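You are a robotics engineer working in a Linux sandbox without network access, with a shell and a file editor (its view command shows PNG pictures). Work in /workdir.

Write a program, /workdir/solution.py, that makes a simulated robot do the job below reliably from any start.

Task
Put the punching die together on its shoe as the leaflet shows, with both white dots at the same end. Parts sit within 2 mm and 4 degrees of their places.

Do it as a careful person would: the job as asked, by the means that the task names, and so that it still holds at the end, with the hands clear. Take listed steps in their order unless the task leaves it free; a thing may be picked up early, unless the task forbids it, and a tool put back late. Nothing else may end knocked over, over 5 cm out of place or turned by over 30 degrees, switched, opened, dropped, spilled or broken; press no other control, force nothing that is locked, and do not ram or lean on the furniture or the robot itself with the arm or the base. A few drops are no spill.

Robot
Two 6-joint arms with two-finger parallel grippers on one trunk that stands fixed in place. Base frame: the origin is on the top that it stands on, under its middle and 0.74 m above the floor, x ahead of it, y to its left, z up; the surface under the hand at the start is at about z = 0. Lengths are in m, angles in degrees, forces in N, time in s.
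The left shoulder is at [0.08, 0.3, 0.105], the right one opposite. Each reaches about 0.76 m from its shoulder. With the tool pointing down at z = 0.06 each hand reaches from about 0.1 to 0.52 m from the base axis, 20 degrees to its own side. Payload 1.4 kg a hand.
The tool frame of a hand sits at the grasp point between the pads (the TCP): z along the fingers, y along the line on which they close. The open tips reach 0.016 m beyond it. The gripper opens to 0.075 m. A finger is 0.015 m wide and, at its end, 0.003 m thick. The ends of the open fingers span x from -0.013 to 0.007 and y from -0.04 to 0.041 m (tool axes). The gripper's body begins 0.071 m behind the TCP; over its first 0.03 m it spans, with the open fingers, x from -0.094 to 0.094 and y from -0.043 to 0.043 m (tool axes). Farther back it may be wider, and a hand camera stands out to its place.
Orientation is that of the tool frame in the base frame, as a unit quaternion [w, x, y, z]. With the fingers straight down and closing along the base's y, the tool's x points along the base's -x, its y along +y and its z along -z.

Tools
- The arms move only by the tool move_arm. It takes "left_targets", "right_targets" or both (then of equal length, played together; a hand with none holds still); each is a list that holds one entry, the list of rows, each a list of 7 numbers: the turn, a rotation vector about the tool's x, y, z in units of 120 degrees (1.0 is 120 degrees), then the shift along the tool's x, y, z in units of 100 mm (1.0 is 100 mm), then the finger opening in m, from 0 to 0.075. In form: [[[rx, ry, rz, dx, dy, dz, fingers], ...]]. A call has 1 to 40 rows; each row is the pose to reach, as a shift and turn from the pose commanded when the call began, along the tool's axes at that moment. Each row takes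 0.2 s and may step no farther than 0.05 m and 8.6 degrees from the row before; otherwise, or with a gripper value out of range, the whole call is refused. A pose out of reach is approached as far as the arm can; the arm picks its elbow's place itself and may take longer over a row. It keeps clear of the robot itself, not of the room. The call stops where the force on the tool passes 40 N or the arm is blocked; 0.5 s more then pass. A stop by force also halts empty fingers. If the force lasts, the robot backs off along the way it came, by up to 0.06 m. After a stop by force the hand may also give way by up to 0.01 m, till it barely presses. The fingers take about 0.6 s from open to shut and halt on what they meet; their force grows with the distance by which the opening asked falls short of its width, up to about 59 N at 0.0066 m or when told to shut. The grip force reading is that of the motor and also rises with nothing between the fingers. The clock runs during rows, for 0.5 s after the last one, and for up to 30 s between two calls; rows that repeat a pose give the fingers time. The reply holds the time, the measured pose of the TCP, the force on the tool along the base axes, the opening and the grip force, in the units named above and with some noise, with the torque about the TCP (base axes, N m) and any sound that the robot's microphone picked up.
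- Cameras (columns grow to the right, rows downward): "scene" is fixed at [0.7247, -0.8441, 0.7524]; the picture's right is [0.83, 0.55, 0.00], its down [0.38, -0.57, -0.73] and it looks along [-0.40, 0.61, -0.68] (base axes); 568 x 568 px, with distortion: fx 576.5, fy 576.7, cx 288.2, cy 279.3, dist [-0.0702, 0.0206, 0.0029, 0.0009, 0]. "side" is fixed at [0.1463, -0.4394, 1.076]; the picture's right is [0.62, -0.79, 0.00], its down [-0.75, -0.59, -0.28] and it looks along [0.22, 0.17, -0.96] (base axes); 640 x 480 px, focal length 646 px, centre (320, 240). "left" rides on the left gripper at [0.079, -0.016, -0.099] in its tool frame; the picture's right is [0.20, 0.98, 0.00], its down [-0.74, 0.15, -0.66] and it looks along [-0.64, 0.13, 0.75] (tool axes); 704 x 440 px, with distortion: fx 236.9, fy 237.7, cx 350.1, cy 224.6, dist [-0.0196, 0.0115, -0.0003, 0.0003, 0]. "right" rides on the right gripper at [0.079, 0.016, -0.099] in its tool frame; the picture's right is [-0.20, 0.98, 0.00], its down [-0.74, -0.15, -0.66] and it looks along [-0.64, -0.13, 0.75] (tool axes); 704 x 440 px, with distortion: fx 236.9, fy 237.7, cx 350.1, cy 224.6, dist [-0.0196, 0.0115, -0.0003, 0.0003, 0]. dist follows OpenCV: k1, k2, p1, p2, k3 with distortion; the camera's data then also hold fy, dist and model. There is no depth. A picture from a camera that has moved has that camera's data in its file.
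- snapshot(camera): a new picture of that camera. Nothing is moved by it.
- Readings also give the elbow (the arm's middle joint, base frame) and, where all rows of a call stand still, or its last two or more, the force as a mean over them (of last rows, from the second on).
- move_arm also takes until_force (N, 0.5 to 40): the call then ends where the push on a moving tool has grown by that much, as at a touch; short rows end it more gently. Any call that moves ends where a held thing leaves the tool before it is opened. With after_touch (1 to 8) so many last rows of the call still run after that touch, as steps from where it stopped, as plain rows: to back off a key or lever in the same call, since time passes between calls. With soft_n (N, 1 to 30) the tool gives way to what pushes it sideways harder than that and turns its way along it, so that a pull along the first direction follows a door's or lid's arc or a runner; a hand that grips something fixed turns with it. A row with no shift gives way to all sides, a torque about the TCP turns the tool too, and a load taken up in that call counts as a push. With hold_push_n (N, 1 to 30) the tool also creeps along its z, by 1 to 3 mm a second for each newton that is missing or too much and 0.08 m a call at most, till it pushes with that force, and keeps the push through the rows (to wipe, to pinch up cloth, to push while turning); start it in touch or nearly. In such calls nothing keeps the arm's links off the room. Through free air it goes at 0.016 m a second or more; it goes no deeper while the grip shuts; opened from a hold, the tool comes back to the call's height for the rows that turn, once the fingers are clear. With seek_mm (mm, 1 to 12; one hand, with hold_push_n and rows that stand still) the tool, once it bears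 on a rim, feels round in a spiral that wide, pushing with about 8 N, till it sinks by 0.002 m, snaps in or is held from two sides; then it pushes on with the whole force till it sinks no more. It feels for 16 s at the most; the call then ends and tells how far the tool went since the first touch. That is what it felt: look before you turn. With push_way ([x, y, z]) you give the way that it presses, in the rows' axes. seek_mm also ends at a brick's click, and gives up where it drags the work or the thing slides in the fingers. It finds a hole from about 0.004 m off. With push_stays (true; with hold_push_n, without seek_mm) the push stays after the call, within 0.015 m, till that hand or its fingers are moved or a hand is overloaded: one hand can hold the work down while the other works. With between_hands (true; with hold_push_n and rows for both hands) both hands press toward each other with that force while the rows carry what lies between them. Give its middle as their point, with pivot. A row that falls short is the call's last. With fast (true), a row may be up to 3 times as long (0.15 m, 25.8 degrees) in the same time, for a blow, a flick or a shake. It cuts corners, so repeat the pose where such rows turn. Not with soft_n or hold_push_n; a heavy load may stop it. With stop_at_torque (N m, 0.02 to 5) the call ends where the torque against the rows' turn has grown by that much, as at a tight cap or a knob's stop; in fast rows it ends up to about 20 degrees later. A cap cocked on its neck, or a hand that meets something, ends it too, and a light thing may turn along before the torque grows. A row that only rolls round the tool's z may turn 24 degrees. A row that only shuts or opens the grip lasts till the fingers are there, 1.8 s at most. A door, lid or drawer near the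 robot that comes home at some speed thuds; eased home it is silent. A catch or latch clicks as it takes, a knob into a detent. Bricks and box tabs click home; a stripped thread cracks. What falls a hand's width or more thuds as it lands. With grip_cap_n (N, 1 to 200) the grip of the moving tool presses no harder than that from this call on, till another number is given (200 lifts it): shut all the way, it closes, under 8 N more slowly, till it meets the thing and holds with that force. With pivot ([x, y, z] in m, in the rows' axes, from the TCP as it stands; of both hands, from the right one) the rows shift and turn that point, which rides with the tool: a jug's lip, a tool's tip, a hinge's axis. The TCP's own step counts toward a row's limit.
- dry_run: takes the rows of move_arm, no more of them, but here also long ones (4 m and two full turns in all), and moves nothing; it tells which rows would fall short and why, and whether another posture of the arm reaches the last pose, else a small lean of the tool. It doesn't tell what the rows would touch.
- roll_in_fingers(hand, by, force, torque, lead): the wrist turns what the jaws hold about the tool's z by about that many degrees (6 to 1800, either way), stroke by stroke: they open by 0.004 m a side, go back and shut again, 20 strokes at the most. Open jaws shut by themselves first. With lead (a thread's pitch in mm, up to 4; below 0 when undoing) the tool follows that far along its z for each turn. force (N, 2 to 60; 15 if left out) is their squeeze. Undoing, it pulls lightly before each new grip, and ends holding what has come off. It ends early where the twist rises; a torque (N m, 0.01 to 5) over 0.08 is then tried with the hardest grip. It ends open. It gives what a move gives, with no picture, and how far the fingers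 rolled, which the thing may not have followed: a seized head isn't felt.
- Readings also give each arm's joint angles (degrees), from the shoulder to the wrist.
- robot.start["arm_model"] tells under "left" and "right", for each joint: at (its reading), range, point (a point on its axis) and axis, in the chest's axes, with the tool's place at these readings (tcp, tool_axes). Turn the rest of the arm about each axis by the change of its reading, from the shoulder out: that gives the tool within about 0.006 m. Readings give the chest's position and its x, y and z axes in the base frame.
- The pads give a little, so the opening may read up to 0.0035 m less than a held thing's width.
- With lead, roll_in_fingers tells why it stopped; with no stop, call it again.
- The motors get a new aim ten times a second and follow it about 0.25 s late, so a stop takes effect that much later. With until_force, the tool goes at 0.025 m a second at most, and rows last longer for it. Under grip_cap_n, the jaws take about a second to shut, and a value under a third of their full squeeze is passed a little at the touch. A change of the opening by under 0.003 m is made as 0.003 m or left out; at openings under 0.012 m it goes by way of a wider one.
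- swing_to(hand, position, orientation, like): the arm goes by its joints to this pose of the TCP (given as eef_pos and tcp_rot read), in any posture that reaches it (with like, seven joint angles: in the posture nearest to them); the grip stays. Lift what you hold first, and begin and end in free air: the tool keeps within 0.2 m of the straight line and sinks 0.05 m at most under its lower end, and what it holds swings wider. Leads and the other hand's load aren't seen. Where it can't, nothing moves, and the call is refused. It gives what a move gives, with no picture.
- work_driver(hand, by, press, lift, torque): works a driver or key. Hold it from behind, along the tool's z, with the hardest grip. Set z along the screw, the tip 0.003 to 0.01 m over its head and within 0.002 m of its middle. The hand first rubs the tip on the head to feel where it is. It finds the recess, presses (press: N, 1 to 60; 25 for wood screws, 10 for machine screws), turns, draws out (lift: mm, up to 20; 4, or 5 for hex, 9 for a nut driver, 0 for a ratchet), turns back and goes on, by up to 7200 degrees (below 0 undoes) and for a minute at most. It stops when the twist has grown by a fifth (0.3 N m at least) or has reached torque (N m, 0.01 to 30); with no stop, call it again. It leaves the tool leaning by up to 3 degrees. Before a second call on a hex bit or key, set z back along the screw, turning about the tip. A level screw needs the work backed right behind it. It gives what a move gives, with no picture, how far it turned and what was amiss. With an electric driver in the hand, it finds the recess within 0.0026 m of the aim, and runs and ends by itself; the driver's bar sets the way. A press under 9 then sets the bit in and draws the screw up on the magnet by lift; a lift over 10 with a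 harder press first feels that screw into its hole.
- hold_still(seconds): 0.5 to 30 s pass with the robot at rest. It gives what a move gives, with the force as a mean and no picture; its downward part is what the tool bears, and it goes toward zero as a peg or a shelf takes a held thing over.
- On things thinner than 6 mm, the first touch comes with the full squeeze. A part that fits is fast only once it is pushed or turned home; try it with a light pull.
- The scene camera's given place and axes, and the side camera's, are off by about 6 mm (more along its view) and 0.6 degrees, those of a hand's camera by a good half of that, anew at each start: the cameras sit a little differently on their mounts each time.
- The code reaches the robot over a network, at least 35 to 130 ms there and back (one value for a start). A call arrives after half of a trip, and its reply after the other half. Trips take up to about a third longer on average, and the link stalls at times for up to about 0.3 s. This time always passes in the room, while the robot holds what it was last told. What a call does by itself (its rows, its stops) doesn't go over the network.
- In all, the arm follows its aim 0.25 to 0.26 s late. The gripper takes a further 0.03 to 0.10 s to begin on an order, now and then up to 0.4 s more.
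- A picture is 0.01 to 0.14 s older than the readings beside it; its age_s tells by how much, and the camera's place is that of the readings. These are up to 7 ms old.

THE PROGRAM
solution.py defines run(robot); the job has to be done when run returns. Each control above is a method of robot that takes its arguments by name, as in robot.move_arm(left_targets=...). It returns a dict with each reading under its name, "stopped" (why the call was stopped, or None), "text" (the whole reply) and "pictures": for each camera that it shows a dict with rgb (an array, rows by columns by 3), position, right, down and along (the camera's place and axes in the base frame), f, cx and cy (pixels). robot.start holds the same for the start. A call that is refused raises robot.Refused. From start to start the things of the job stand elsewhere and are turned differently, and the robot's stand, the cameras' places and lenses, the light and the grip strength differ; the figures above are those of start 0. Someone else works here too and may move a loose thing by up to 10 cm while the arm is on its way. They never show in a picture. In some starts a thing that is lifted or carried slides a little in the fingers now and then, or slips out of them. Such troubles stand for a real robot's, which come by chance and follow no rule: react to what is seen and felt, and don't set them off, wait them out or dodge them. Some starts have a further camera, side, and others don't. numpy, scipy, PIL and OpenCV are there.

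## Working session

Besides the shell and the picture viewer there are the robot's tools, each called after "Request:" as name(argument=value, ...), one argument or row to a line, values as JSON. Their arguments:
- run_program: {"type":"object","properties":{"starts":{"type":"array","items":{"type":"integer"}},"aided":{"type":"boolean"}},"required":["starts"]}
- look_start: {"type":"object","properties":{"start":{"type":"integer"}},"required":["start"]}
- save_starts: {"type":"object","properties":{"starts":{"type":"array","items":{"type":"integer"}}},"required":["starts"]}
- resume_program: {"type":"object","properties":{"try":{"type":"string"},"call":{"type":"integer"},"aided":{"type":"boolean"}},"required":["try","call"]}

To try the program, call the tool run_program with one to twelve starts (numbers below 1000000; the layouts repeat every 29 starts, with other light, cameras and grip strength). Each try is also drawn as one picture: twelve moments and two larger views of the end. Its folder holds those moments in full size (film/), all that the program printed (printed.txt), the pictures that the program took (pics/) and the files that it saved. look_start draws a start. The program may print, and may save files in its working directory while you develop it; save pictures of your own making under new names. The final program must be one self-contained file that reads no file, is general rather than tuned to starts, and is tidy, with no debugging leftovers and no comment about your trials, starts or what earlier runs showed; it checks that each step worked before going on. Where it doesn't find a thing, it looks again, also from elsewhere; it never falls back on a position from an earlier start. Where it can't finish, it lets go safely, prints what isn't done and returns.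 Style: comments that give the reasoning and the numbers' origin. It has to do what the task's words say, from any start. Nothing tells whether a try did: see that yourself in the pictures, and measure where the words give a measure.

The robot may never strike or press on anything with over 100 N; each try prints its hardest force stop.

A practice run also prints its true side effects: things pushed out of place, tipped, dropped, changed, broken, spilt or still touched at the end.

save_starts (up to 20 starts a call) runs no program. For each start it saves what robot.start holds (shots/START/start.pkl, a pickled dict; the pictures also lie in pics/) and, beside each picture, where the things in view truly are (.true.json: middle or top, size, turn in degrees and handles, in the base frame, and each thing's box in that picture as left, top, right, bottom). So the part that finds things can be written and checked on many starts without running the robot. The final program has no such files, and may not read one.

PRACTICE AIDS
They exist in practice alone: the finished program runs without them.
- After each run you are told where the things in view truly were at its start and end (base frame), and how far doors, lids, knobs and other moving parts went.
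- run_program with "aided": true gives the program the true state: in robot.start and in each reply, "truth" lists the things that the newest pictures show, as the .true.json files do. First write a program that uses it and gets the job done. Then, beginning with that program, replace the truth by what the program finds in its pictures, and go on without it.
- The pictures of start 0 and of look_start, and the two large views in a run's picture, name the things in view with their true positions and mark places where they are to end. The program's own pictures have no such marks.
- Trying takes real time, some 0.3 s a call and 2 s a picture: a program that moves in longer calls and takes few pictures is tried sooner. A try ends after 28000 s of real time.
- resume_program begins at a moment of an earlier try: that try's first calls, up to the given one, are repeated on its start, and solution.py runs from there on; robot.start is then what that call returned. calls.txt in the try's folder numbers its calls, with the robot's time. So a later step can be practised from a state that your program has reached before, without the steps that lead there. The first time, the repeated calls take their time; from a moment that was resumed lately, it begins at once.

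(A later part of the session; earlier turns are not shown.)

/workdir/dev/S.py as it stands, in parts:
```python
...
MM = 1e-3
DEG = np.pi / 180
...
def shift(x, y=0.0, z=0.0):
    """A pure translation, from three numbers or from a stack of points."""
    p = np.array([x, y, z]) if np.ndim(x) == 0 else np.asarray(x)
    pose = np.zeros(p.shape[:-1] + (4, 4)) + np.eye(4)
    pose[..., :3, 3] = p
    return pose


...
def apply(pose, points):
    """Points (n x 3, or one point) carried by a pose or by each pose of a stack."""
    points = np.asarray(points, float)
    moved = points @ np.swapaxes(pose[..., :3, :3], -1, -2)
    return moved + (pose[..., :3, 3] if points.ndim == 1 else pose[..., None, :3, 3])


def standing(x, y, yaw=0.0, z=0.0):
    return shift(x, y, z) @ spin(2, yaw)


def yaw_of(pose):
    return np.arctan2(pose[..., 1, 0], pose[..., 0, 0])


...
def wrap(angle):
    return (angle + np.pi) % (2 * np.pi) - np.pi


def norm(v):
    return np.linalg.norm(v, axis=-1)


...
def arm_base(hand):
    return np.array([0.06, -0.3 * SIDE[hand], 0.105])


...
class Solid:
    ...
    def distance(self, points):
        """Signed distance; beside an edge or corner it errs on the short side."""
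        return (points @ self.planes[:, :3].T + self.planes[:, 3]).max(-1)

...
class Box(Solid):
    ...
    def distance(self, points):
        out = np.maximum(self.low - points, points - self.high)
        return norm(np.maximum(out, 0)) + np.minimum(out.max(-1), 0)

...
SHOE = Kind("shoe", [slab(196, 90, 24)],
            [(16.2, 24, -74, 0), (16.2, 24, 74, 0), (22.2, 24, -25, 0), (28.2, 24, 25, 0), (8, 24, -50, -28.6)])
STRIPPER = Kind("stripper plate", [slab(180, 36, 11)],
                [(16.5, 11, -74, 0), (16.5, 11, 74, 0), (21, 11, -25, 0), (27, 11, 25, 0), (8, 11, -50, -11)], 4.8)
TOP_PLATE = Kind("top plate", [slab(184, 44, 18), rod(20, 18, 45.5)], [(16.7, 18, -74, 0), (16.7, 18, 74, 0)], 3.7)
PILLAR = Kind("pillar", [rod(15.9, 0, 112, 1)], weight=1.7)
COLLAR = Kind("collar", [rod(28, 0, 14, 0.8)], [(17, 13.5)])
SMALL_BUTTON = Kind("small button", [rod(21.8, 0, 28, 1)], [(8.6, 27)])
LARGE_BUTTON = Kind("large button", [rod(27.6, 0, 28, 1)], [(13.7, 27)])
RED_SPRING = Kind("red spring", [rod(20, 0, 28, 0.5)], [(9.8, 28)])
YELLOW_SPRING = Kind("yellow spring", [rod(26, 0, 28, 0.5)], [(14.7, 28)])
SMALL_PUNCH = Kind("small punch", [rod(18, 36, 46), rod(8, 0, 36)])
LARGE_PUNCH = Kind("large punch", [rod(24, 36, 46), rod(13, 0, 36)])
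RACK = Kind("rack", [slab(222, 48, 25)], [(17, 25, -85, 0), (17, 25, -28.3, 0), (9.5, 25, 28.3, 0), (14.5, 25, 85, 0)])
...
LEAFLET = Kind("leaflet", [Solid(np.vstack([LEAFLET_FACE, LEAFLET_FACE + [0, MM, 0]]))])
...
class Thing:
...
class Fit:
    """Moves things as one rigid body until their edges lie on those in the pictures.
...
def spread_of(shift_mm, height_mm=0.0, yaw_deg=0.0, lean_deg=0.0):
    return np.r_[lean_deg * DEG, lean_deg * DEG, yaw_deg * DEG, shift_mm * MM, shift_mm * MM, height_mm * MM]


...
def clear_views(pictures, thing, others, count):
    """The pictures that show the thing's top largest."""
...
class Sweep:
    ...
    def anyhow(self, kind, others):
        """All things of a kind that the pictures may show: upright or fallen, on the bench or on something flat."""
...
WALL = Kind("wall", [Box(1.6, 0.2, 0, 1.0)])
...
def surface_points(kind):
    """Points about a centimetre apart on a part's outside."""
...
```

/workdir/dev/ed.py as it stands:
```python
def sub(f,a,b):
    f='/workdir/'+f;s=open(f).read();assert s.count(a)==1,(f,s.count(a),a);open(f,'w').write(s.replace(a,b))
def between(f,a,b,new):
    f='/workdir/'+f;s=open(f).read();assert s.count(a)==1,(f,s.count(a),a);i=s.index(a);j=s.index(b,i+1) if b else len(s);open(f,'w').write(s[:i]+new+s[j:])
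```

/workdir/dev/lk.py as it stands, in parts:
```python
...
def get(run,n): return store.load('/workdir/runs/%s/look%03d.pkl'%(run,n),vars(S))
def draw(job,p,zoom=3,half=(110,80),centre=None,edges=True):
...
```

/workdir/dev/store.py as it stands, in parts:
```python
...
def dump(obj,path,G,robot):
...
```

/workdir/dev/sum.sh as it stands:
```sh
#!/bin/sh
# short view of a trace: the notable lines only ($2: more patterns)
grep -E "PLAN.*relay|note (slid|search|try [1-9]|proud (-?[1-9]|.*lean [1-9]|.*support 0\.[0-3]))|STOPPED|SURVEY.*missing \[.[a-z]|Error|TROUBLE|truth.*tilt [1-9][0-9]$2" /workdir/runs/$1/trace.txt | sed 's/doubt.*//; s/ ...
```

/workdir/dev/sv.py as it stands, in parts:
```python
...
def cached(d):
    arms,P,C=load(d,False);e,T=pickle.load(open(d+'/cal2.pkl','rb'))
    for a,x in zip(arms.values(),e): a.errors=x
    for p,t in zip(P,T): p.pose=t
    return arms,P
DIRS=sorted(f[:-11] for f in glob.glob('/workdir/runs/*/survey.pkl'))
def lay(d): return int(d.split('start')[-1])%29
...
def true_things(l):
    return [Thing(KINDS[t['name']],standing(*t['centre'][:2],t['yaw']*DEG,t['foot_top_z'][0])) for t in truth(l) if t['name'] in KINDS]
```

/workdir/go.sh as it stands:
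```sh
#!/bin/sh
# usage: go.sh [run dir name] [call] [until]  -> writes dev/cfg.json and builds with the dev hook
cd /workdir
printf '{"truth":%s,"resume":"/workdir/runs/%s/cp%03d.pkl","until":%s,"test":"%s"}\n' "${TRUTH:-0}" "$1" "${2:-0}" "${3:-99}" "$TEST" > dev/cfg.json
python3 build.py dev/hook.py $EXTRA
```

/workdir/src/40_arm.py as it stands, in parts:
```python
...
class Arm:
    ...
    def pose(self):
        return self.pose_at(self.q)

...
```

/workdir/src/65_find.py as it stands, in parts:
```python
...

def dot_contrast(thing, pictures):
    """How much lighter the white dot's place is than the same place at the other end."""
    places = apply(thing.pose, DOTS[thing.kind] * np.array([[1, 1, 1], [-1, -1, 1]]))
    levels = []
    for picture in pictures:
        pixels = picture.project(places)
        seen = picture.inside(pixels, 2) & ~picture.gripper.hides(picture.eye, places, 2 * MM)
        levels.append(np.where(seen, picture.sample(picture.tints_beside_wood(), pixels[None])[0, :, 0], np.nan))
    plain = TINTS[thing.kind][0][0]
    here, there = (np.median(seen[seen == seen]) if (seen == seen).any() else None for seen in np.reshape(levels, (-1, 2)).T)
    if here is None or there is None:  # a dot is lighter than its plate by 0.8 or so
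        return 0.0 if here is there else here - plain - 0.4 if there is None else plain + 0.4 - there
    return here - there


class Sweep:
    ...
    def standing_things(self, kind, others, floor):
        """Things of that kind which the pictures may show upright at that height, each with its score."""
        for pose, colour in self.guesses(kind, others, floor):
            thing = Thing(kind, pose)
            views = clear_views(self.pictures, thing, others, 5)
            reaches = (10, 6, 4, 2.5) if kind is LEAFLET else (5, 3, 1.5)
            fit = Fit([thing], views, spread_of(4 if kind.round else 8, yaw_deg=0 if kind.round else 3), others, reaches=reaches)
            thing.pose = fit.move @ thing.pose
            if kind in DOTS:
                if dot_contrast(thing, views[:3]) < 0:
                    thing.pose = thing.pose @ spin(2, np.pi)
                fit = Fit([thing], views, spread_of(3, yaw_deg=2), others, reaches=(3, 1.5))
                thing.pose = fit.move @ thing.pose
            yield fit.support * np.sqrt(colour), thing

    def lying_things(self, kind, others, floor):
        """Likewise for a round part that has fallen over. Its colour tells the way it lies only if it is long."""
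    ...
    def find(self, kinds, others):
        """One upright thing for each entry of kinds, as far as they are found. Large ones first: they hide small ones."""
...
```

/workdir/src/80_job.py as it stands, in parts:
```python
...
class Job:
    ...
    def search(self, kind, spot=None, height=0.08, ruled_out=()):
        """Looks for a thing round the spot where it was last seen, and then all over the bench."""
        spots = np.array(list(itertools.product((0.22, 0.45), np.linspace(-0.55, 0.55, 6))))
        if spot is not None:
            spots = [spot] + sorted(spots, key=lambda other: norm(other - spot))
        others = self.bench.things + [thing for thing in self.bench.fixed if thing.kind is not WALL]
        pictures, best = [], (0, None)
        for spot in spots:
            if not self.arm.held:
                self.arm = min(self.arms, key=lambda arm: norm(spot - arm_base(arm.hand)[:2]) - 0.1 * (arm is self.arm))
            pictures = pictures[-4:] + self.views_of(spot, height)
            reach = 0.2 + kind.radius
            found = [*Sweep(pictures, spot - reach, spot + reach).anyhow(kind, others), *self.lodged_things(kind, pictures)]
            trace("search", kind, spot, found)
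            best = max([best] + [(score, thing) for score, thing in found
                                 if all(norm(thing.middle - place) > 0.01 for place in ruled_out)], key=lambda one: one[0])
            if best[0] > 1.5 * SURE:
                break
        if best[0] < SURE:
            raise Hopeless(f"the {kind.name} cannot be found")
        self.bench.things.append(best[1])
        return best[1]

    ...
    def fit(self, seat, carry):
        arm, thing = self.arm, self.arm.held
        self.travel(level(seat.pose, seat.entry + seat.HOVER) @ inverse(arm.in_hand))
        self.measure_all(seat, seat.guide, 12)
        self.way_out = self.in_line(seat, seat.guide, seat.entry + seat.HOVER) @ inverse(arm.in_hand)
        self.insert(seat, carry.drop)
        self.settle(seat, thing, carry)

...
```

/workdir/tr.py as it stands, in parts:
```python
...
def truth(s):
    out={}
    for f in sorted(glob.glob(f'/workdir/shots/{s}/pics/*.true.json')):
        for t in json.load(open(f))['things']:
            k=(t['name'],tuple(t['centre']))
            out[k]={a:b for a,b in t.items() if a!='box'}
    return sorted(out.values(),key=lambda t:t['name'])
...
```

```bash
cd /workdir && cat > dev/x3.py <<'E'
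from lk import *
import time
job,p2,_=get('022_start40',58);_,p1,_=get('022_start40',56)
p1.arm=p2.arm
P=[p1,p2];kind=LARGE_BUTTON
others=[t for t in job.bench.things if t.kind is not kind]+[t for t in job.bench.fixed if t.kind is not WALL]
spot=np.array([.8,-.26]);r=.2+kind.radius
F=sorted(Sweep(P,spot-r,spot+r).anyhow(kind,others),key=lambda x:-x[0])
for s,t in F[:5]:
    v=clear_views(P,t,others,4);f=Fit([t],v,spread_of(.1),others,reaches=(1.5,))
    pts=apply(t.pose,surface_points(kind));print('%.2f'%s,t.fallen,t.middle/MM,'n',f.count,len(v),'pen',min((o.distance(pts).min()/MM,o.kind.name) for o in others))
job.bench.things=others[:-5]+[F[1][1]]
ims=[draw(job,p,3,(70,60),F[1][1].middle,e) for p in P for e in (False,True)]
cv2.imwrite('/workdir/v/a.png',np.vstack([np.hstack(ims[:2]),np.hstack(ims[2:])])[...,::-1])
E
cd dev && python3 x3.py
```

```text
0.53 False [ 797.24 -262.54   14.  ] n 94 2 pen (np.float64(69.4839843700362), 'easel')
0.49 True [ 631.65 -367.53   29.36] n 33 1 pen (np.float64(-2.4847051959117974), 'top plate')
0.36 True [ 615.3  -100.22   13.8 ] n 26 1 pen (np.float64(-13.799914832442958), 'easel')
0.20 True [ 601.9 -278.1   31.8] n 133 2 pen (np.float64(-2.3311742466947116e-07), 'top plate')
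0.17 True [ 616.25 -321.31   31.8 ] n 125 2 pen (np.float64(-2.8827464720881935e-08), 'top plate')
```

View /workdir/v/a.png

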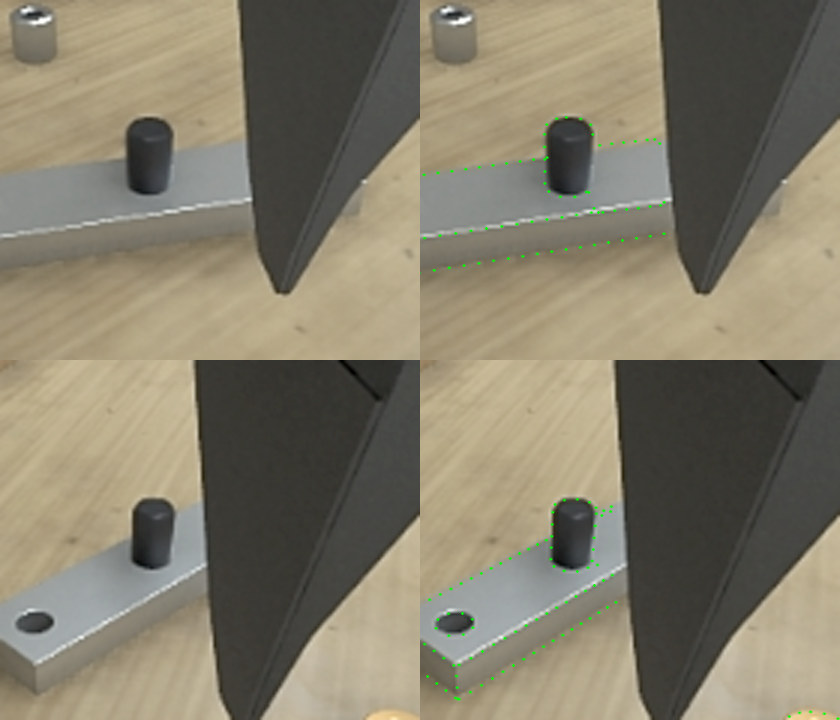

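```bash
cd /workdir && cat > dev/x2.py <<'E'
from ed import *
f='src/65_find.py'
sub(f,'''def dot_contrast(''','''def score_of(fit, colour):
    """A few edge points may fit by chance; a small part in two pictures shows about 90."""
    return fit.support * np.sqrt(colour) * min(fit.count / 70, 1)


def dot_contrast(''')
sub(f,'''            yield fit.support * np.sqrt(colour), thing

    def lying_things''','''            yield score_of(fit, colour), thing

    def lying_things''')
sub(f,'''                yield fit.support * np.sqrt(colour), thing
''','''                if all(other.distance(apply(thing.pose, kind.points)).min() > -4 * MM for other in others):
                    yield score_of(fit, colour), thing
''')
f='src/80_job.py'
sub(f,'''            best = max([best] + [(score, thing) for score, thing in found
                                 if all(norm(thing.middle - place) > 0.01 for place in ruled_out)], key=lambda one: one[0])
''','''            for score, thing in found:
                within_reach = min(norm(thing.middle - arm_base(arm.hand)) for arm in self.arms) < 0.8
                if score > best[0] and within_reach and all(norm(thing.middle - place) > 0.01 for place in ruled_out):
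                    best = score, thing
''')
E
cd dev && python3 x2.py && cd .. && ./go.sh none 0 && cat > dev/d1.py <<'E'
from sv import *
ALL=[LEAFLET,SHOE,STRIPPER,TOP_PLATE,RACK,PILLAR,PILLAR,COLLAR,COLLAR,SMALL_BUTTON,LARGE_BUTTON,RED_SPRING,YELLOW_SPRING,SMALL_PUNCH,LARGE_PUNCH]
import collections
TS=collections.defaultdict(list);FS=collections.defaultdict(list)
orig=Sweep.standing_things
def cand(self,*a):
    r=list(orig(self,*a));LOG.extend(r);return r
Sweep.standing_things=cand
for d in (sys.argv[1:] or DIRS):
    arms,P=cached(d);TT=true_things(lay(d));t0=time.time();LOG=[]
    TT+=[Thing(LEAFLET,standing(*t['centre'][:2],t['yaw']*DEG)) for t in truth(lay(d)) if t['name']=='leaflet']
    pl=sorted([t.pose for t in TT if t.kind is PILLAR],key=lambda T:T[:3,3]@T[:3,0]);TT.append(Thing(RACK,pl[0]@shift(.085,0,-.004)))
    F=Sweep(P,(-.1,-.75),(.9,.75)).find(list(ALL),[]);o=''
    def good(f): return any(t.kind is f.kind and norm(t.pose[:2,3]-f.pose[:2,3])<.016 and (f.kind.round or abs(wrap((yaw_of(t.pose)-yaw_of(f.pose))*(2 if f.kind in(RACK,TOP_PLATE) else 1)))<.08) for t in TT)
    for s,f in LOG: (TS if good(f) else FS)[f.kind.name].append(s)
    left=list(ALL)
    for f in F:
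        left.remove(f.kind)
        if not good(f): o+=f' BAD {f.kind.name} {f.pose[:2,3].round(3)} {np.degrees(yaw_of(f.pose)):.0f}'
    if o or left: print(d[-3:],round(time.time()-t0,1),o,'missing',[k.name for k in left])
    pickle.dump([(f.kind.name,f.pose) for f in F],open(d+'/found.pkl','wb'))
for k in dict.fromkeys(ALL): print(k.name.ljust(15),len(TS[k.name]),np.sort(TS[k.name])[:4],'false',np.sort(FS[k.name])[-4:])
E
cd dev && python3 d1.py
```

```text
124 9.3  BAD leaflet [0.61 0.21] -94 missing []
leaflet         15 [0.23 0.27 0.27 0.28] false [0.24 0.25 0.26 0.36]
shoe            11 [0.59 0.59 0.63 0.64] false [0.29 0.3  0.31 0.33]
stripper plate  11 [0.47 0.51 0.57 0.6 ] false [0.39 0.41 0.41 0.41]
top plate       11 [0.5  0.51 0.52 0.53] false [0.29 0.3  0.34 0.36]
rack            11 [0.32 0.34 0.35 0.37] false [0.19 0.19 0.2  0.2 ]
pillar          22 [0.31 0.32 0.33 0.34] false [0.09 0.1  0.11 0.14]
collar          26 [0.06 0.08 0.1  0.12] false [0.13 0.16 0.16 0.16]
small button    11 [0.39 0.46 0.48 0.51] false [0.32 0.32 0.37 0.42]
large button    11 [0.45 0.46 0.49 0.52] false [0.23 0.24 0.3  0.36]
red spring      13 [0.07 0.11 0.61 0.61] false [0.05 0.06 0.07]
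yellow spring   19 [0.05 0.06 0.06 0.07] false [0.08 0.08 0.08 0.1 ]
small punch     11 [0.45 0.49 0.5  0.54] false [0.28 0.33 0.37 0.37]
large punch     11 [0.54 0.55 0.55 0.59] false [0.13 0.13 0.16 0.19]
```

Request:
run_program(
  starts=[301,302,303,304,305,306],
)

```text
start 301: the program ran to its end; ended at 256 s after 115 calls; force stops 0; side effects: none; picture: runs/023_start301/film.png
truly, at the start (base frame, m): die shoe middle [0.405, -0.137, 0.012], turned -108.0 degrees; guide pillar middle [0.17, 0.0, 0.06], turned -45.0 degrees; spacer collar middle [0.548, -0.225, 0.007], turned -99.0 degrees; guide pillar middle [0.21, -0.04, 0.06], turned -45.0 degrees; spacer collar middle [0.496, -0.371, 0.007], turned 108.0 degrees; small die button middle [0.503, -0.286, 0.014], turned 51.0 degrees; red die spring middle [0.542, -0.501, 0.014], turned -23.0 degrees; small punch middle [0.305, -0.043, 0.023], turned -17.0 degrees; large die button middle [0.792, -0.265, 0.014], turned 160.0 degrees; yellow die spring middle [0.426, -0.349, 0.014], turned -113.0 degrees; large punch middle [0.19, -0.292, 0.023], turned -32.0 degrees; stripper plate middle [0.324, 0.142, 0.006], turned 0.0 degrees; top plate middle [0.635, -0.345, 0.023], turned -72.0 degrees; spotting blue tin middle [0.339, 0.339, 0.03], turned -45.0 degrees; leaflet middle [0.622, -0.004, 0.133], turned -37.0 degrees
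truly, at the end (base frame, m): die shoe middle [0.405, -0.137, 0.012], turned -108.0 degrees; guide pillar middle [0.17, 0.0, 0.06], turned -45.0 degrees; spacer collar middle [0.548, -0.225, 0.007], turned -99.0 degrees; guide pillar middle [0.21, -0.04, 0.06], turned -45.0 degrees; spacer collar middle [0.496, -0.371, 0.007], turned 108.0 degrees; small die button middle [0.413, -0.113, 0.02], turned 84.0 degrees; red die spring middle [0.542, -0.501, 0.014], turned -23.0 degrees; small punch middle [0.305, -0.043, 0.023], turned -17.0 degrees; large die button middle [0.804, -0.239, 0.014], turned 124.0 degrees; yellow die spring middle [0.426, -0.349, 0.014], turned -113.0 degrees; large punch middle [0.19, -0.292, 0.023], turned -32.0 degrees; stripper plate middle [0.324, 0.142, 0.006], turned 0.0 degrees; top plate middle [0.635, -0.345, 0.023], turned -72.0 degrees; spotting blue tin middle [0.339, 0.339, 0.03], turned -45.0 degrees
Not done: there is no way to bring the large button to its place
calls 115 real 253

start 302: the program ran to its end; ended at 855 s after 442 calls; force stops 0; side effects: none; picture: runs/023_start302/film.png
truly, at the start (base frame, m): die shoe middle [0.398, -0.14, 0.012], turned -167.0 degrees; guide pillar middle [0.099, 0.071, 0.06], turned -45.0 degrees; spacer collar middle [0.504, -0.364, 0.007], turned 63.0 degrees; guide pillar middle [0.139, 0.03, 0.06], turned -45.0 degrees; spacer collar middle [0.631, -0.182, 0.007], turned 48.0 degrees; small die button middle [0.525, -0.23, 0.014], turned 69.0 degrees; red die spring middle [0.437, -0.41, 0.014], turned 23.0 degrees; small punch middle [0.109, -0.058, 0.023], turned 90.0 degrees; yellow die spring middle [0.684, -0.244, 0.014], turned -123.0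 degrees; large punch middle [0.235, -0.129, 0.023], turned -164.0 degrees; stripper plate middle [0.198, 0.138, 0.006], turned 119.0 degrees; top plate middle [0.504, -0.455, 0.023], turned -132.0 degrees; spotting blue tin middle [0.269, 0.41, 0.03], turned -45.0 degrees; leaflet middle [0.565, 0.088, 0.133], turned -46.0 degrees
truly, at the end (base frame, m): die shoe middle [0.398, -0.14, 0.012], turned -167.0 degrees; guide pillar middle [0.326, -0.157, 0.061], turned -102.0 degrees; spacer collar middle [0.47, -0.123, 0.031], turned 97.0 degrees; guide pillar middle [0.47, -0.124, 0.061], turned -101.0 degrees; spacer collar middle [0.326, -0.157, 0.031], turned 59.0 degrees; small die button middle [0.422, -0.135, 0.019], turned 88.0 degrees; red die spring middle [0.422, -0.135, 0.06], turned 46.0 degrees; small punch middle [0.422, -0.135, 0.062], turned 33.0 degrees; large die button middle [0.374, -0.146, 0.02], turned 125.0 degrees; yellow die spring middle [0.373, -0.146, 0.06], turned -109.0 degrees; large punch middle [0.374, -0.146, 0.062], turned 179.0 degrees; stripper plate middle [0.398, -0.141, 0.044], turned -167.0 degrees; top plate middle [0.398, -0.141, 0.108], turned -167.0 degrees; spotting blue tin middle [0.269, 0.41, 0.03], turned -45.0 degrees
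calls 442 real 1158

start 303: the program ran to its end; ended at 320 s after 173 calls; force stops 0; side effects: pd pillar0 is still touched; picture: runs/023_start303/film.png
truly, at the start (base frame, m): die shoe middle [0.375, 0.12, 0.012], turned -135.0 degrees; guide pillar middle [0.566, 0.396, 0.06], turned -135.0 degrees; spacer collar middle [0.361, 0.246, 0.007], turned -141.0 degrees; guide pillar middle [0.525, 0.356, 0.06], turned -135.0 degrees; spacer collar middle [0.394, -0.02, 0.007], turned -18.0 degrees; small die button middle [0.242, -0.026, 0.014], turned 145.0 degrees; red die spring middle [0.148, -0.037, 0.014], turned -32.0 degrees; small punch middle [0.412, 0.385, 0.023], turned 123.0 degrees; large die button middle [0.103, 0.071, 0.014], turned 124.0 degrees; yellow die spring middle [0.165, 0.102, 0.014], turned -113.0 degrees; large punch middle [0.312, 0.32, 0.023], turned -136.0 degrees; stripper plate middle [0.698, 0.337, 0.006], turned 112.0 degrees; top plate middle [0.215, -0.148, 0.023], turned -46.0 degrees; strip stock carton middle [0.247, -0.431, 0.035], turned -139.0 degrees; leaflet middle [0.591, -0.06, 0.133], turned -138.0 degrees
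truly, at the end (base frame, m): die shoe middle [0.375, 0.12, 0.012], turned -135.0 degrees; guide pillar middle [0.343, 0.061, 0.08], turned 165.0 degrees; spacer collar middle [0.361, 0.246, 0.007], turned -141.0 degrees; guide pillar middle [0.427, 0.172, 0.061], turned -160.0 degrees; spacer collar middle [0.394, -0.02, 0.007], turned -18.0 degrees; small die button middle [0.392, 0.138, 0.019], turned -179.0 degrees; red die spring middle [0.148, -0.037, 0.014], turned -32.0 degrees; small punch middle [0.412, 0.385, 0.023], turned 123.0 degrees; large die button middle [0.357, 0.103, 0.019], turned 169.0 degrees; yellow die spring middle [0.165, 0.102, 0.014], turned -113.0 degrees; large punch middle [0.312, 0.32, 0.023], turned -136.0 degrees; stripper plate middle [0.698, 0.337, 0.006], turned 112.0 degrees; top plate middle [0.215, -0.148, 0.023], turned -46.0 degrees; strip stock carton middle [0.247, -0.431, 0.035], turned -139.0 degrees; leaflet middle [0.591, -0.06, 0.133], turned -138.0 degrees
ine 2112, in fill
    return self.set_down(self.bench.spot_for(self.arm))
                         ~~~~~~~~~~~~~~~~~~~^^^^^^^^^^
  File "solution.py", line 1511, in spot_for
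    cost += self.costs(arm, shift(3 * MM * UP) @ tools, arm.width + RELEASE_ROOM, likely < np.sort(likely, None)[400])
ValueError: non-broadcastable output operand with shape (218,1) doesn't match the broadcast shape (218,36)

calls 173 real 363

start 304: the program did not end by itself; ended at 2150 s after 728 calls; force stops 1, the hardest at 40 N; side effects: none; picture: runs/023_start304/film.png
truly, at the start (base frame, m): die shoe middle [0.401, 0.121, 0.012], turned -135.0 degrees; guide pillar middle [0.566, 0.396, 0.06], turned -135.0 degrees; spacer collar middle [0.289, 0.021, 0.007], turned 1.0 degrees; guide pillar middle [0.525, 0.356, 0.06], turned -135.0 degrees; spacer collar middle [0.441, -0.018, 0.007], turned 31.0 degrees; small die button middle [0.207, 0.17, 0.014], turned 6.0 degrees; red die spring middle [0.238, 0.202, 0.014], turned -54.0 degrees; small punch middle [0.598, 0.356, 0.023], turned 13.0 degrees; large die button middle [0.338, 0.2, 0.014], turned -97.0 degrees; yellow die spring middle [0.267, -0.042, 0.014], turned -130.0 degrees; large punch middle [0.455, 0.383, 0.023], turned -37.0 degrees; stripper plate middle [0.681, 0.265, 0.006], turned -92.0 degrees; top plate middle [0.201, -0.117, 0.023], turned -25.0 degrees; strip stock carton middle [0.247, -0.431, 0.035], turned -139.0 degrees; leaflet middle [0.564, -0.106, 0.133], turned -136.0 degrees
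truly, at the end (base frame, m): die shoe middle [0.401, 0.121, 0.012], turned -135.0 degrees; guide pillar middle [0.566, 0.396, 0.06], turned -135.0 degrees; spacer collar middle [0.289, 0.021, 0.007], turned 1.0 degrees; guide pillar middle [0.525, 0.356, 0.06], turned -135.0 degrees; spacer collar middle [0.441, -0.018, 0.007], turned 31.0 degrees; small die button middle [0.207, 0.17, 0.014], turned 6.0 degrees; red die spring middle [0.238, 0.202, 0.014], turned -54.0 degrees; small punch middle [0.598, 0.356, 0.023], turned 13.0 degrees; large die button middle [0.338, 0.2, 0.014], turned -97.0 degrees; yellow die spring middle [0.267, -0.042, 0.014], turned -130.0 degrees; large punch middle [0.455, 0.383, 0.023], turned -37.0 degrees; stripper plate middle [0.681, 0.265, 0.006], turned -92.0 degrees; top plate middle [0.201, -0.117, 0.023], turned -25.0 degrees; strip stock carton middle [0.247, -0.431, 0.035], turned -139.0 degrees

start 305: the program ran to its end; ended at 1347 s after 550 calls; force stops 0; side effects: none; picture: runs/023_start305/film.png
truly, at the start (base frame, m): die shoe middle [0.405, -0.166, 0.012], turned 137.0 degrees; guide pillar middle [0.099, 0.071, 0.06], turned -45.0 degrees; spacer collar middle [0.409, -0.038, 0.007], turned -137.0 degrees; guide pillar middle [0.139, 0.03, 0.06], turned -45.0 degrees; spacer collar middle [0.708, -0.239, 0.007], turned 15.0 degrees; small die button middle [0.369, 0.015, 0.014], turned -9.0 degrees; red die spring middle [0.35, -0.413, 0.014], turned 59.0 degrees; small punch middle [0.064, -0.038, 0.023], turned 175.0 degrees; large die button middle [0.454, -0.437, 0.014], turned -28.0 degrees; yellow die spring middle [0.463, -0.525, 0.014], turned 15.0 degrees;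 large punch middle [0.285, -0.232, 0.023], turned -8.0 degrees; stripper plate middle [0.212, 0.167, 0.006], turned -103.0 degrees; top plate middle [0.591, -0.296, 0.023], turned -32.0 degrees; spotting blue tin middle [0.269, 0.41, 0.03], turned -45.0 degrees; leaflet middle [0.622, 0.027, 0.133], turned -44.0 degrees
truly, at the end (base frame, m): die shoe middle [0.405, -0.166, 0.012], turned 137.0 degrees; guide pillar middle [0.459, -0.217, 0.061], turned -108.0 degrees; spacer collar middle [0.46, -0.217, 0.031], turned -161.0 degrees; guide pillar middle [0.352, -0.116, 0.061], turned -88.0 degrees; spacer collar middle [0.352, -0.116, 0.031], turned 41.0 degrees; small die button middle [0.423, -0.184, 0.019], turned -32.0 degrees; red die spring middle [0.521, -0.027, 0.01], turned 35.0 degrees; small punch middle [0.438, -0.111, 0.007], turned -132.0 degrees; large die button middle [0.387, -0.149, 0.019], turned 19.0 degrees; yellow die spring middle [0.388, -0.149, 0.06], turned 62.0 degrees; large punch middle [0.285, -0.232, 0.023], turned -8.0 degrees; stripper plate middle [0.406, -0.167, 0.044], turned 137.0 degrees; top plate middle [0.591, -0.296, 0.023], turned -32.0 degrees; spotting blue tin middle [0.269, 0.41, 0.03], turned -45.0 degrees
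Not done: there is no way to bring the small punch to its place
calls 550 real 1679

start 306: the program ran to its end; ended at 892 s after 460 calls; force stops 0; side effects: none; picture: runs/023_start306/film.png
truly, at the start (base frame, m): die shoe middle [0.288, 0.185, 0.012], turned -88.0 degrees; guide pillar middle [0.27, 0.53, 0.06], turned -90.0 degrees; spacer collar middle [0.4, 0.017, 0.007], turned -98.0 degrees; guide pillar middle [0.27, 0.473, 0.06], turned -90.0 degrees; spacer collar middle [0.288, -0.199, 0.007], turned 113.0 degrees; small die button middle [0.209, 0.085, 0.014], turned -95.0 degrees; red die spring middle [0.136, 0.054, 0.014], turned -14.0 degrees; small punch middle [0.241, 0.391, 0.023], turned -2.0 degrees; large die button middle [0.168, 0.226, 0.014], turned -41.0 degrees; yellow die spring middle [0.38, 0.094, 0.014], turned 48.0 degrees; large punch middle [0.145, 0.289, 0.023], turned 158.0 degrees; stripper plate middle [0.391, 0.436, 0.006], turned 124.0 degrees; top plate middle [0.425, -0.189, 0.023], turned -45.0 degrees; leaflet middle [0.587, 0.205, 0.133], turned -86.0 degrees; strip stock carton middle [0.63, -0.28, 0.035], turned -94.0 degrees; spotting blue tin middle [0.63, 0.65, 0.03], turned -90.0 degrees
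truly, at the end (base frame, m): die shoe middle [0.288, 0.185, 0.012], turned -88.0 degrees; guide pillar middle [0.286, 0.259, 0.061], turned -151.0 degrees; spacer collar middle [0.286, 0.259, 0.031], turned -69.0 degrees; guide pillar middle [0.291, 0.111, 0.061], turned -166.0 degrees; spacer collar middle [0.291, 0.111, 0.031], turned 145.0 degrees; small die button middle [0.287, 0.21, 0.019], turned -50.0 degrees; red die spring middle [0.288, 0.211, 0.06], turned 40.0 degrees; large die button middle [0.289, 0.16, 0.02], turned -68.0 degrees; yellow die spring middle [0.289, 0.161, 0.06], turned 11.0 degrees; large punch middle [0.289, 0.16, 0.062], turned 130.0 degrees; stripper plate middle [0.289, 0.185, 0.044], turned -88.0 degrees; top plate middle [0.288, 0.186, 0.108], turned 92.0 degrees; leaflet middle [0.587, 0.205, 0.133], turned -86.0 degrees; strip stock carton middle [0.63, -0.28, 0.035], turned -94.0 degrees
calls 460 real 1222
```

```bash
cd /workdir; for s in 301 302 303 306; do echo == $s; N=22 dev/sum.sh 023_start$s; done
```

```text
== 301
82 proud 1.1 lean 0.1 support 0.78
82 PLAN relay drag large button [0.798 -0.262] right cost 10.4 pitch 64 roll 27 skew 0 [-90 0] turn 0
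98 search large button [0.80 -0.26] 0.54U[800 -249 14] 0.34L[638 -371 28] 0.21L[608 -280 29] t 211
98 PLAN relay drag large button [0.800 -0.249] right cost 10.7 pitch 64 roll 27 skew 0 [-90 -30] turn 0
114 search large button [0.80 -0.25] 0.57U[811 -237 14] 0.32L[637 -370 29] 0.22L[608 -279 29] t 249
114 TROUBLE hopeless there is no way to bring the large button to its place
== 302
46 TROUBLE the small button is not where it was | width 36.0 tool [524 -229 71]
52 search small button [0.53 -0.23] 0.62U[500 -312 14] 0.25L[503 -312 11] 0.18L[549 -393 29] t 123
90 proud 2.4 lean 0.2 support 0.74
147 proud 1.0 lean 0.0 support 0.83
157 slid 1 pillar [0.3 0.2 0.0] [-1.7 0.1 -2.5] ev [62 75 60] sup 0.70 n 142
248 PLAN stripper plate 0 at [0.199 0.137] left cost 3.5 pitch 10 drop 0 relay [0.34 0.03] t 514
333 slid 1 yellow spring [-0.0 0.0 0.0] [3.2 0.0 5.7] ev [15 21 3] sup 0.62 n 50
335 slid 1 yellow spring [-0.0 -0.1 0.0] [-2.0 -0.0 -2.1] ev [14 15 -0] sup 0.66 n 36
340 try 1 offset [-0.3 0.15] tried [2.65 0.93] lag 5.0
343 slid 1 yellow spring [0.0 -0.0 -0.0] [-2.6 0.1 -3.5] ev [16 17 6] sup 0.62 n 43
348 try 2 offset [-0.3 0.15] tried [-0.62 0.48] lag 1.7
384 try 1 offset [0.3 0.15] tried [0.38 0.05] lag -0.2
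390 proud -1.2 lean 0.3 support 0.76
418 proud -1.2 lean 0.2 support 0.76
== 303
146 try 1 offset [0.3 0. ] tried [-0.28 0.07] lag 5.0
152 try 2 offset [ 0.75 -0.15] tried [1.77 0.86] lag -1.0
169 slid 1 pillar [0.6 0.2 0.0] [-3.3 -0.2 9.3] ev [68 68 33] sup 0.69 n 132
170 TROUBLE the pillar binds | width 14.8 tool [338 63 146]
ValueError: non-broadcastable output operand with shape (218,1) doesn't match the broadcast shape (218,36)
== 306
60 slid 1 small button [-0.0 0.0 0.0] [-1.3 -0.1 -1.4] ev [2 25 13] sup 0.62 n 60
138 try 1 offset [0.45 0. ] tried [0.28 0.16] lag 6.2
144 try 2 offset [ 0.45 -0.15] tried [-0.22 0.4 ] lag 5.7
147 slid 1 pillar [-0.1 0.0 -0.0] [-1.2 -0.2 -1.6] ev [52 53 36] sup 0.57 n 134
150 try 3 offset [ 0.75 -0.15] tried [0.72 0.62] lag 4.2
156 try 4 offset [ 0.6 -0.45] tried [-0.09 -0.57] lag 4.5
163 try 5 offset [ 1.2 -0.3] tried [-0.14 0.27] lag 4.7
169 try 6 offset [ 1.2 -0.3] tried [1.13 0.26] lag 0.7
186 slid 1 pillar [-0.3 0.5 -0.0] [-3.0 -0.3 -3.9] ev [41 60 17] sup 0.62 n 134
197 try 1 offset [-0.15 0. ] tried [-0.22 0.15] lag 5.1
203 try 2 offset [ 0.6 -0.3] tried [ 0.46 -0.11] lag -0.8
336 try 1 offset [ 0.3 -0.15] tried [-0.6 -0.1] lag 2.7
343 try 2 offset [ 0.45 -0.15] tried [-0.3 0.23] lag 2.3
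349 try 3 offset [ 0.45 -0.6 ] tried [-0.09 0.15] lag 2.3
355 try 4 offset [ 0.6 -0.75] tried [-0.86 -0.68] lag 2.6
416 proud -2.4 lean 0.1 support 0.88
416 PLAN top plate 0 at [0.418 -0.189] right cost 3.1 pitch 10 drop 0 relay [0.16 -0.09] t 1098
459 proud 0.1 lean 1.1 support 0.87
```

```bash
cd /workdir && for s in 304 305; do echo == $s; N=30 dev/sum.sh 023_start$s; done; tail -3 runs/023_start304/trace.txt | cut -c1-200; tail -5 runs/023_start304/printed.txt
```

```text
== 304
44 SURVEY 14 missing ['small punch'] errors [-0.1 0.1 0.2 2.1 -0.7 1.1] [-0.2 0.4 -0.0 -0.9 -1.6 -1.8]
48 search small punch [0.22 -0.55] 0.17L[289 -548 7] 0.11L[66 -754 7] 0.07L[85 -731 7] t 113
52 search small punch [0.22 -0.33] 0.15L[33 -529 7] 0.09L[334 -506 7] 0.05U[29 -518 23] t 124
56 search small punch [0.22 -0.11] 0.14U[317 6 23] 0.12U[183 -121 41] 0.10U[274 49 23] t 136
61 search small punch [0.22 0.11] 0.15L[349 169 32] 0.13L[63 211 31] 0.13L[331 150 32] t 154
65 search small punch [0.22 0.33] 0.12L[41 209 31] 0.11L[35 232 31] 0.09L[357 171 32] t 169
69 search small punch [0.22 0.55] 0.04U[29 491 23] 0.02U[11 477 23] t 178
74 search small punch [0.45 -0.55] 0.15L[332 -501 7] 0.14L[332 -501 7] 0.11L[303 -526 7] t 187
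75 STOPPED stopped in row 8 (right hand): the arm was blocked; the commanded pose is now the measured one | time_s: 188.5
75 TROUBLE stopped in row 8 (right hand): the arm was blocked; the commanded pose is now the measured one | width 74.9 tool [322 -382 204]
120 SURVEY 14 missing ['small punch'] errors [-0.1 0.3 -0.1 2.3 -0.8 0.9] [-0.1 0.3 0.1 -1.0 -1.6 -1.9]
124 search small punch [0.22 -0.55] 0.15L[284 -553 7] 0.11L[70 -757 7] 0.08L[87 -730 7] t 294
128 search small punch [0.22 -0.33] 0.13L[32 -526 7] 0.12L[20 -514 7] 0.06U[33 -518 23] t 305
132 search small punch [0.22 -0.11] 0.16U[187 -120 41] 0.14L[184 -137 18] 0.13U[292 34 23] t 318
137 search small punch [0.22 0.11] 0.15L[350 169 32] 0.14L[64 225 31] 0.12L[304 122 31] t 337
141 search small punch [0.22 0.33] 0.16L[408 202 1] 0.14L[64 226 31] 0.10L[355 167 32] t 355
145 search small punch [0.22 0.55] 0.03U[32 489 23] 0.01U[11 475 23] t 366
150 search small punch [0.45 -0.55] 0.18L[352 -482 7] 0.13L[318 -516 7] 0.13L[318 -516 7] t 376
151 STOPPED stopped in row 8 (right hand): the arm was blocked (forearm on something outside); the commanded pose is now the measured one | 
151 TROUBLE stopped in row 8 (right hand): the arm was blocked (forearm on something outside); the commanded pose is now the measured one | 
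196 SURVEY 14 missing ['small punch'] errors [-0.1 0.2 -0.1 2.3 -0.8 1.0] [-0.1 0.3 0.3 -1.1 -1.6 -1.9]
200 search small punch [0.22 -0.55] 0.16L[285 -552 7] 0.11L[71 -759 7] 0.08L[88 -731 7] t 497
204 search small punch [0.22 -0.33] 0.13L[35 -528 7] 0.10L[20 -514 7] 0.06U[28 -514 23] t 509
208 search small punch [0.22 -0.11] 0.16U[187 -120 41] 0.14U[319 7 23] 0.13U[293 35 23] t 524
213 search small punch [0.22 0.11] 0.17L[339 156 32] 0.16L[351 169 32] 0.13L[37 233 31] t 544
217 search small punch [0.22 0.33] 0.13L[437 227 31] 0.13L[43 209 31] 0.12L[37 232 31] t 562
221 search small punch [0.22 0.55] 0.04U[31 492 23] 0.02U[12 476 23] t 573
226 search small punch [0.45 -0.55] 0.15L[281 -543 7] 0.12L[337 -498 7] 0.10L[306 -523 7] t 583
227 STOPPED stopped in row 8 (right hand): the arm was blocked; the commanded pose is now the measured one | time_s: 616.1
227 TROUBLE stopped in row 8 (right hand): the arm was blocked; the commanded pose is now the measured one | width 74.9 tool [322 -387 210]
== 305
47 TROUBLE the small button is not where it was | width 36.0 tool [370 9 72]
53 search small button [0.37 0.01] 0.28U[413 44 14] 0.11U[425 -187 36] 0.11U[425 -187 36] t 132
58 search small button [0.45 0.11] 0.40U[413 44 14] 0.14L[416 43 11] 0.13L[232 217 22] t 149
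209 TROUBLE out of the right arm's reach | width 41.8 tool [700 -244 22]
322 slid 1 small punch [-0.6 -0.3 -0.0] [2.6 -0.2 -0.8] ev [54 55 45] sup 0.72 n 102
341 try 1 offset [-0.3 -0.15] tried [1.83 0.28] lag 4.4
342 slid 1 small punch [0.0 -0.2 -0.0] [-2.6 0.1 2.6] ev [8 16 14] sup 0.54 n 48
347 try 2 offset [-0.3 -0.15] tried [4.36 1.18] lag 5.0
353 try 3 offset [-0.3 -0.15] tried [1.91 0.35] lag 3.6
363 proud 0.7 lean 0.1 support 0.22
363 TROUBLE the small punch is not where it was | width 26.4 tool [423 -187 146]
369 search small punch [0.43 -0.18] 0.20L[446 -173 57] 0.17U[416 -177 72] 0.17U[493 -266 23] t 1004
373 search small punch [0.45 -0.11] 0.26L[428 -183 57] 0.25U[569 -293 41] 0.14L[469 -202 57] t 1027
377 search small punch [0.45 -0.33] 0.14L[420 -177 57] 0.14L[640 -323 25] 0.12L[469 -201 57] t 1054
381 search small punch [0.22 -0.11] 0.11L[368 -114 57] 0.08U[357 -100 72] 0.08U[428 -186 69] t 1078
385 search small punch [0.22 -0.33] 0.08U[428 -186 63] 0.08U[428 -186 63] 0.07L[314 -133 31] t 1099
390 search small punch [0.45 0.11] 0.09U[428 -185 65] 0.09U[428 -185 65] 0.09L[550 280 7] t 1115
394 search small punch [0.22 0.11] 0.08U[428 -185 80] 0.08U[428 -185 80] 0.07U[280 -72 23] t 1127
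399 search small punch [0.45 -0.55] 0.12L[649 -338 25] 0.10L[634 -346 25] 0.09U[428 -186 65] t 1141
403 search small punch [0.22 -0.55] 0.08L[75 -716 7] 0.07L[92 -735 7] 0.03U[260 -556 23] t 1151
408 search small punch [0.45 0.33] 0.12L[557 260 7] 0.10L[538 299 7] 0.04U[505 276 23] t 1167
412 search small punch [0.22 0.33] 0.08L[351 470 7] 0.08L[368 453 7] 0.08L[320 516 7] t 1179
416 search small punch [0.45 0.55] 0.08L[382 454 7] 0.07L[355 466 7] 0.06L[465 350 7] t 1190
420 search small punch [0.22 0.55] 0.11L[41 642 7] 0.09L[29 701 7] 0.08U[34 596 23] t 1200
427 STOPPED stopped in row 3 (right hand): the held thing left the tool; the commanded pose is now the measured one | time_s: 925.8
427 TROUBLE stopped in row 3 (right hand): the held thing left the tool; the commanded pose is now the measured one | width 0.0 tool [398 -1
432 TROUBLE the small punch is not where it was | width 32.0 tool [379 -202 99]
438 search small punch [0.42 -0.18] 0.15L[443 -173 57] 0.14U[492 -265 23] 0.14L[363 -97 57] t 1239
442 search small punch [0.45 -0.11] 0.23U[569 -293 41] 0.10U[547 -288 41] 0.09L[433 -152 57] t 1262
446 search small punch [0.45 -0.33] 0.14L[647 -334 25] 0.11U[553 -290 41] 0.10U[569 -292 41] t 1285
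left_elbow: [0.0122, 0.2752
683 TROUBLE stopped in row 9 (right hand): the arm was blocked; the commanded pose is now the measured one | width 74.9 tool [335 -384 200]
684  look grain 0 links 53 own [0.00 0.00 0.00] [0.0 0.0 0.0]
```

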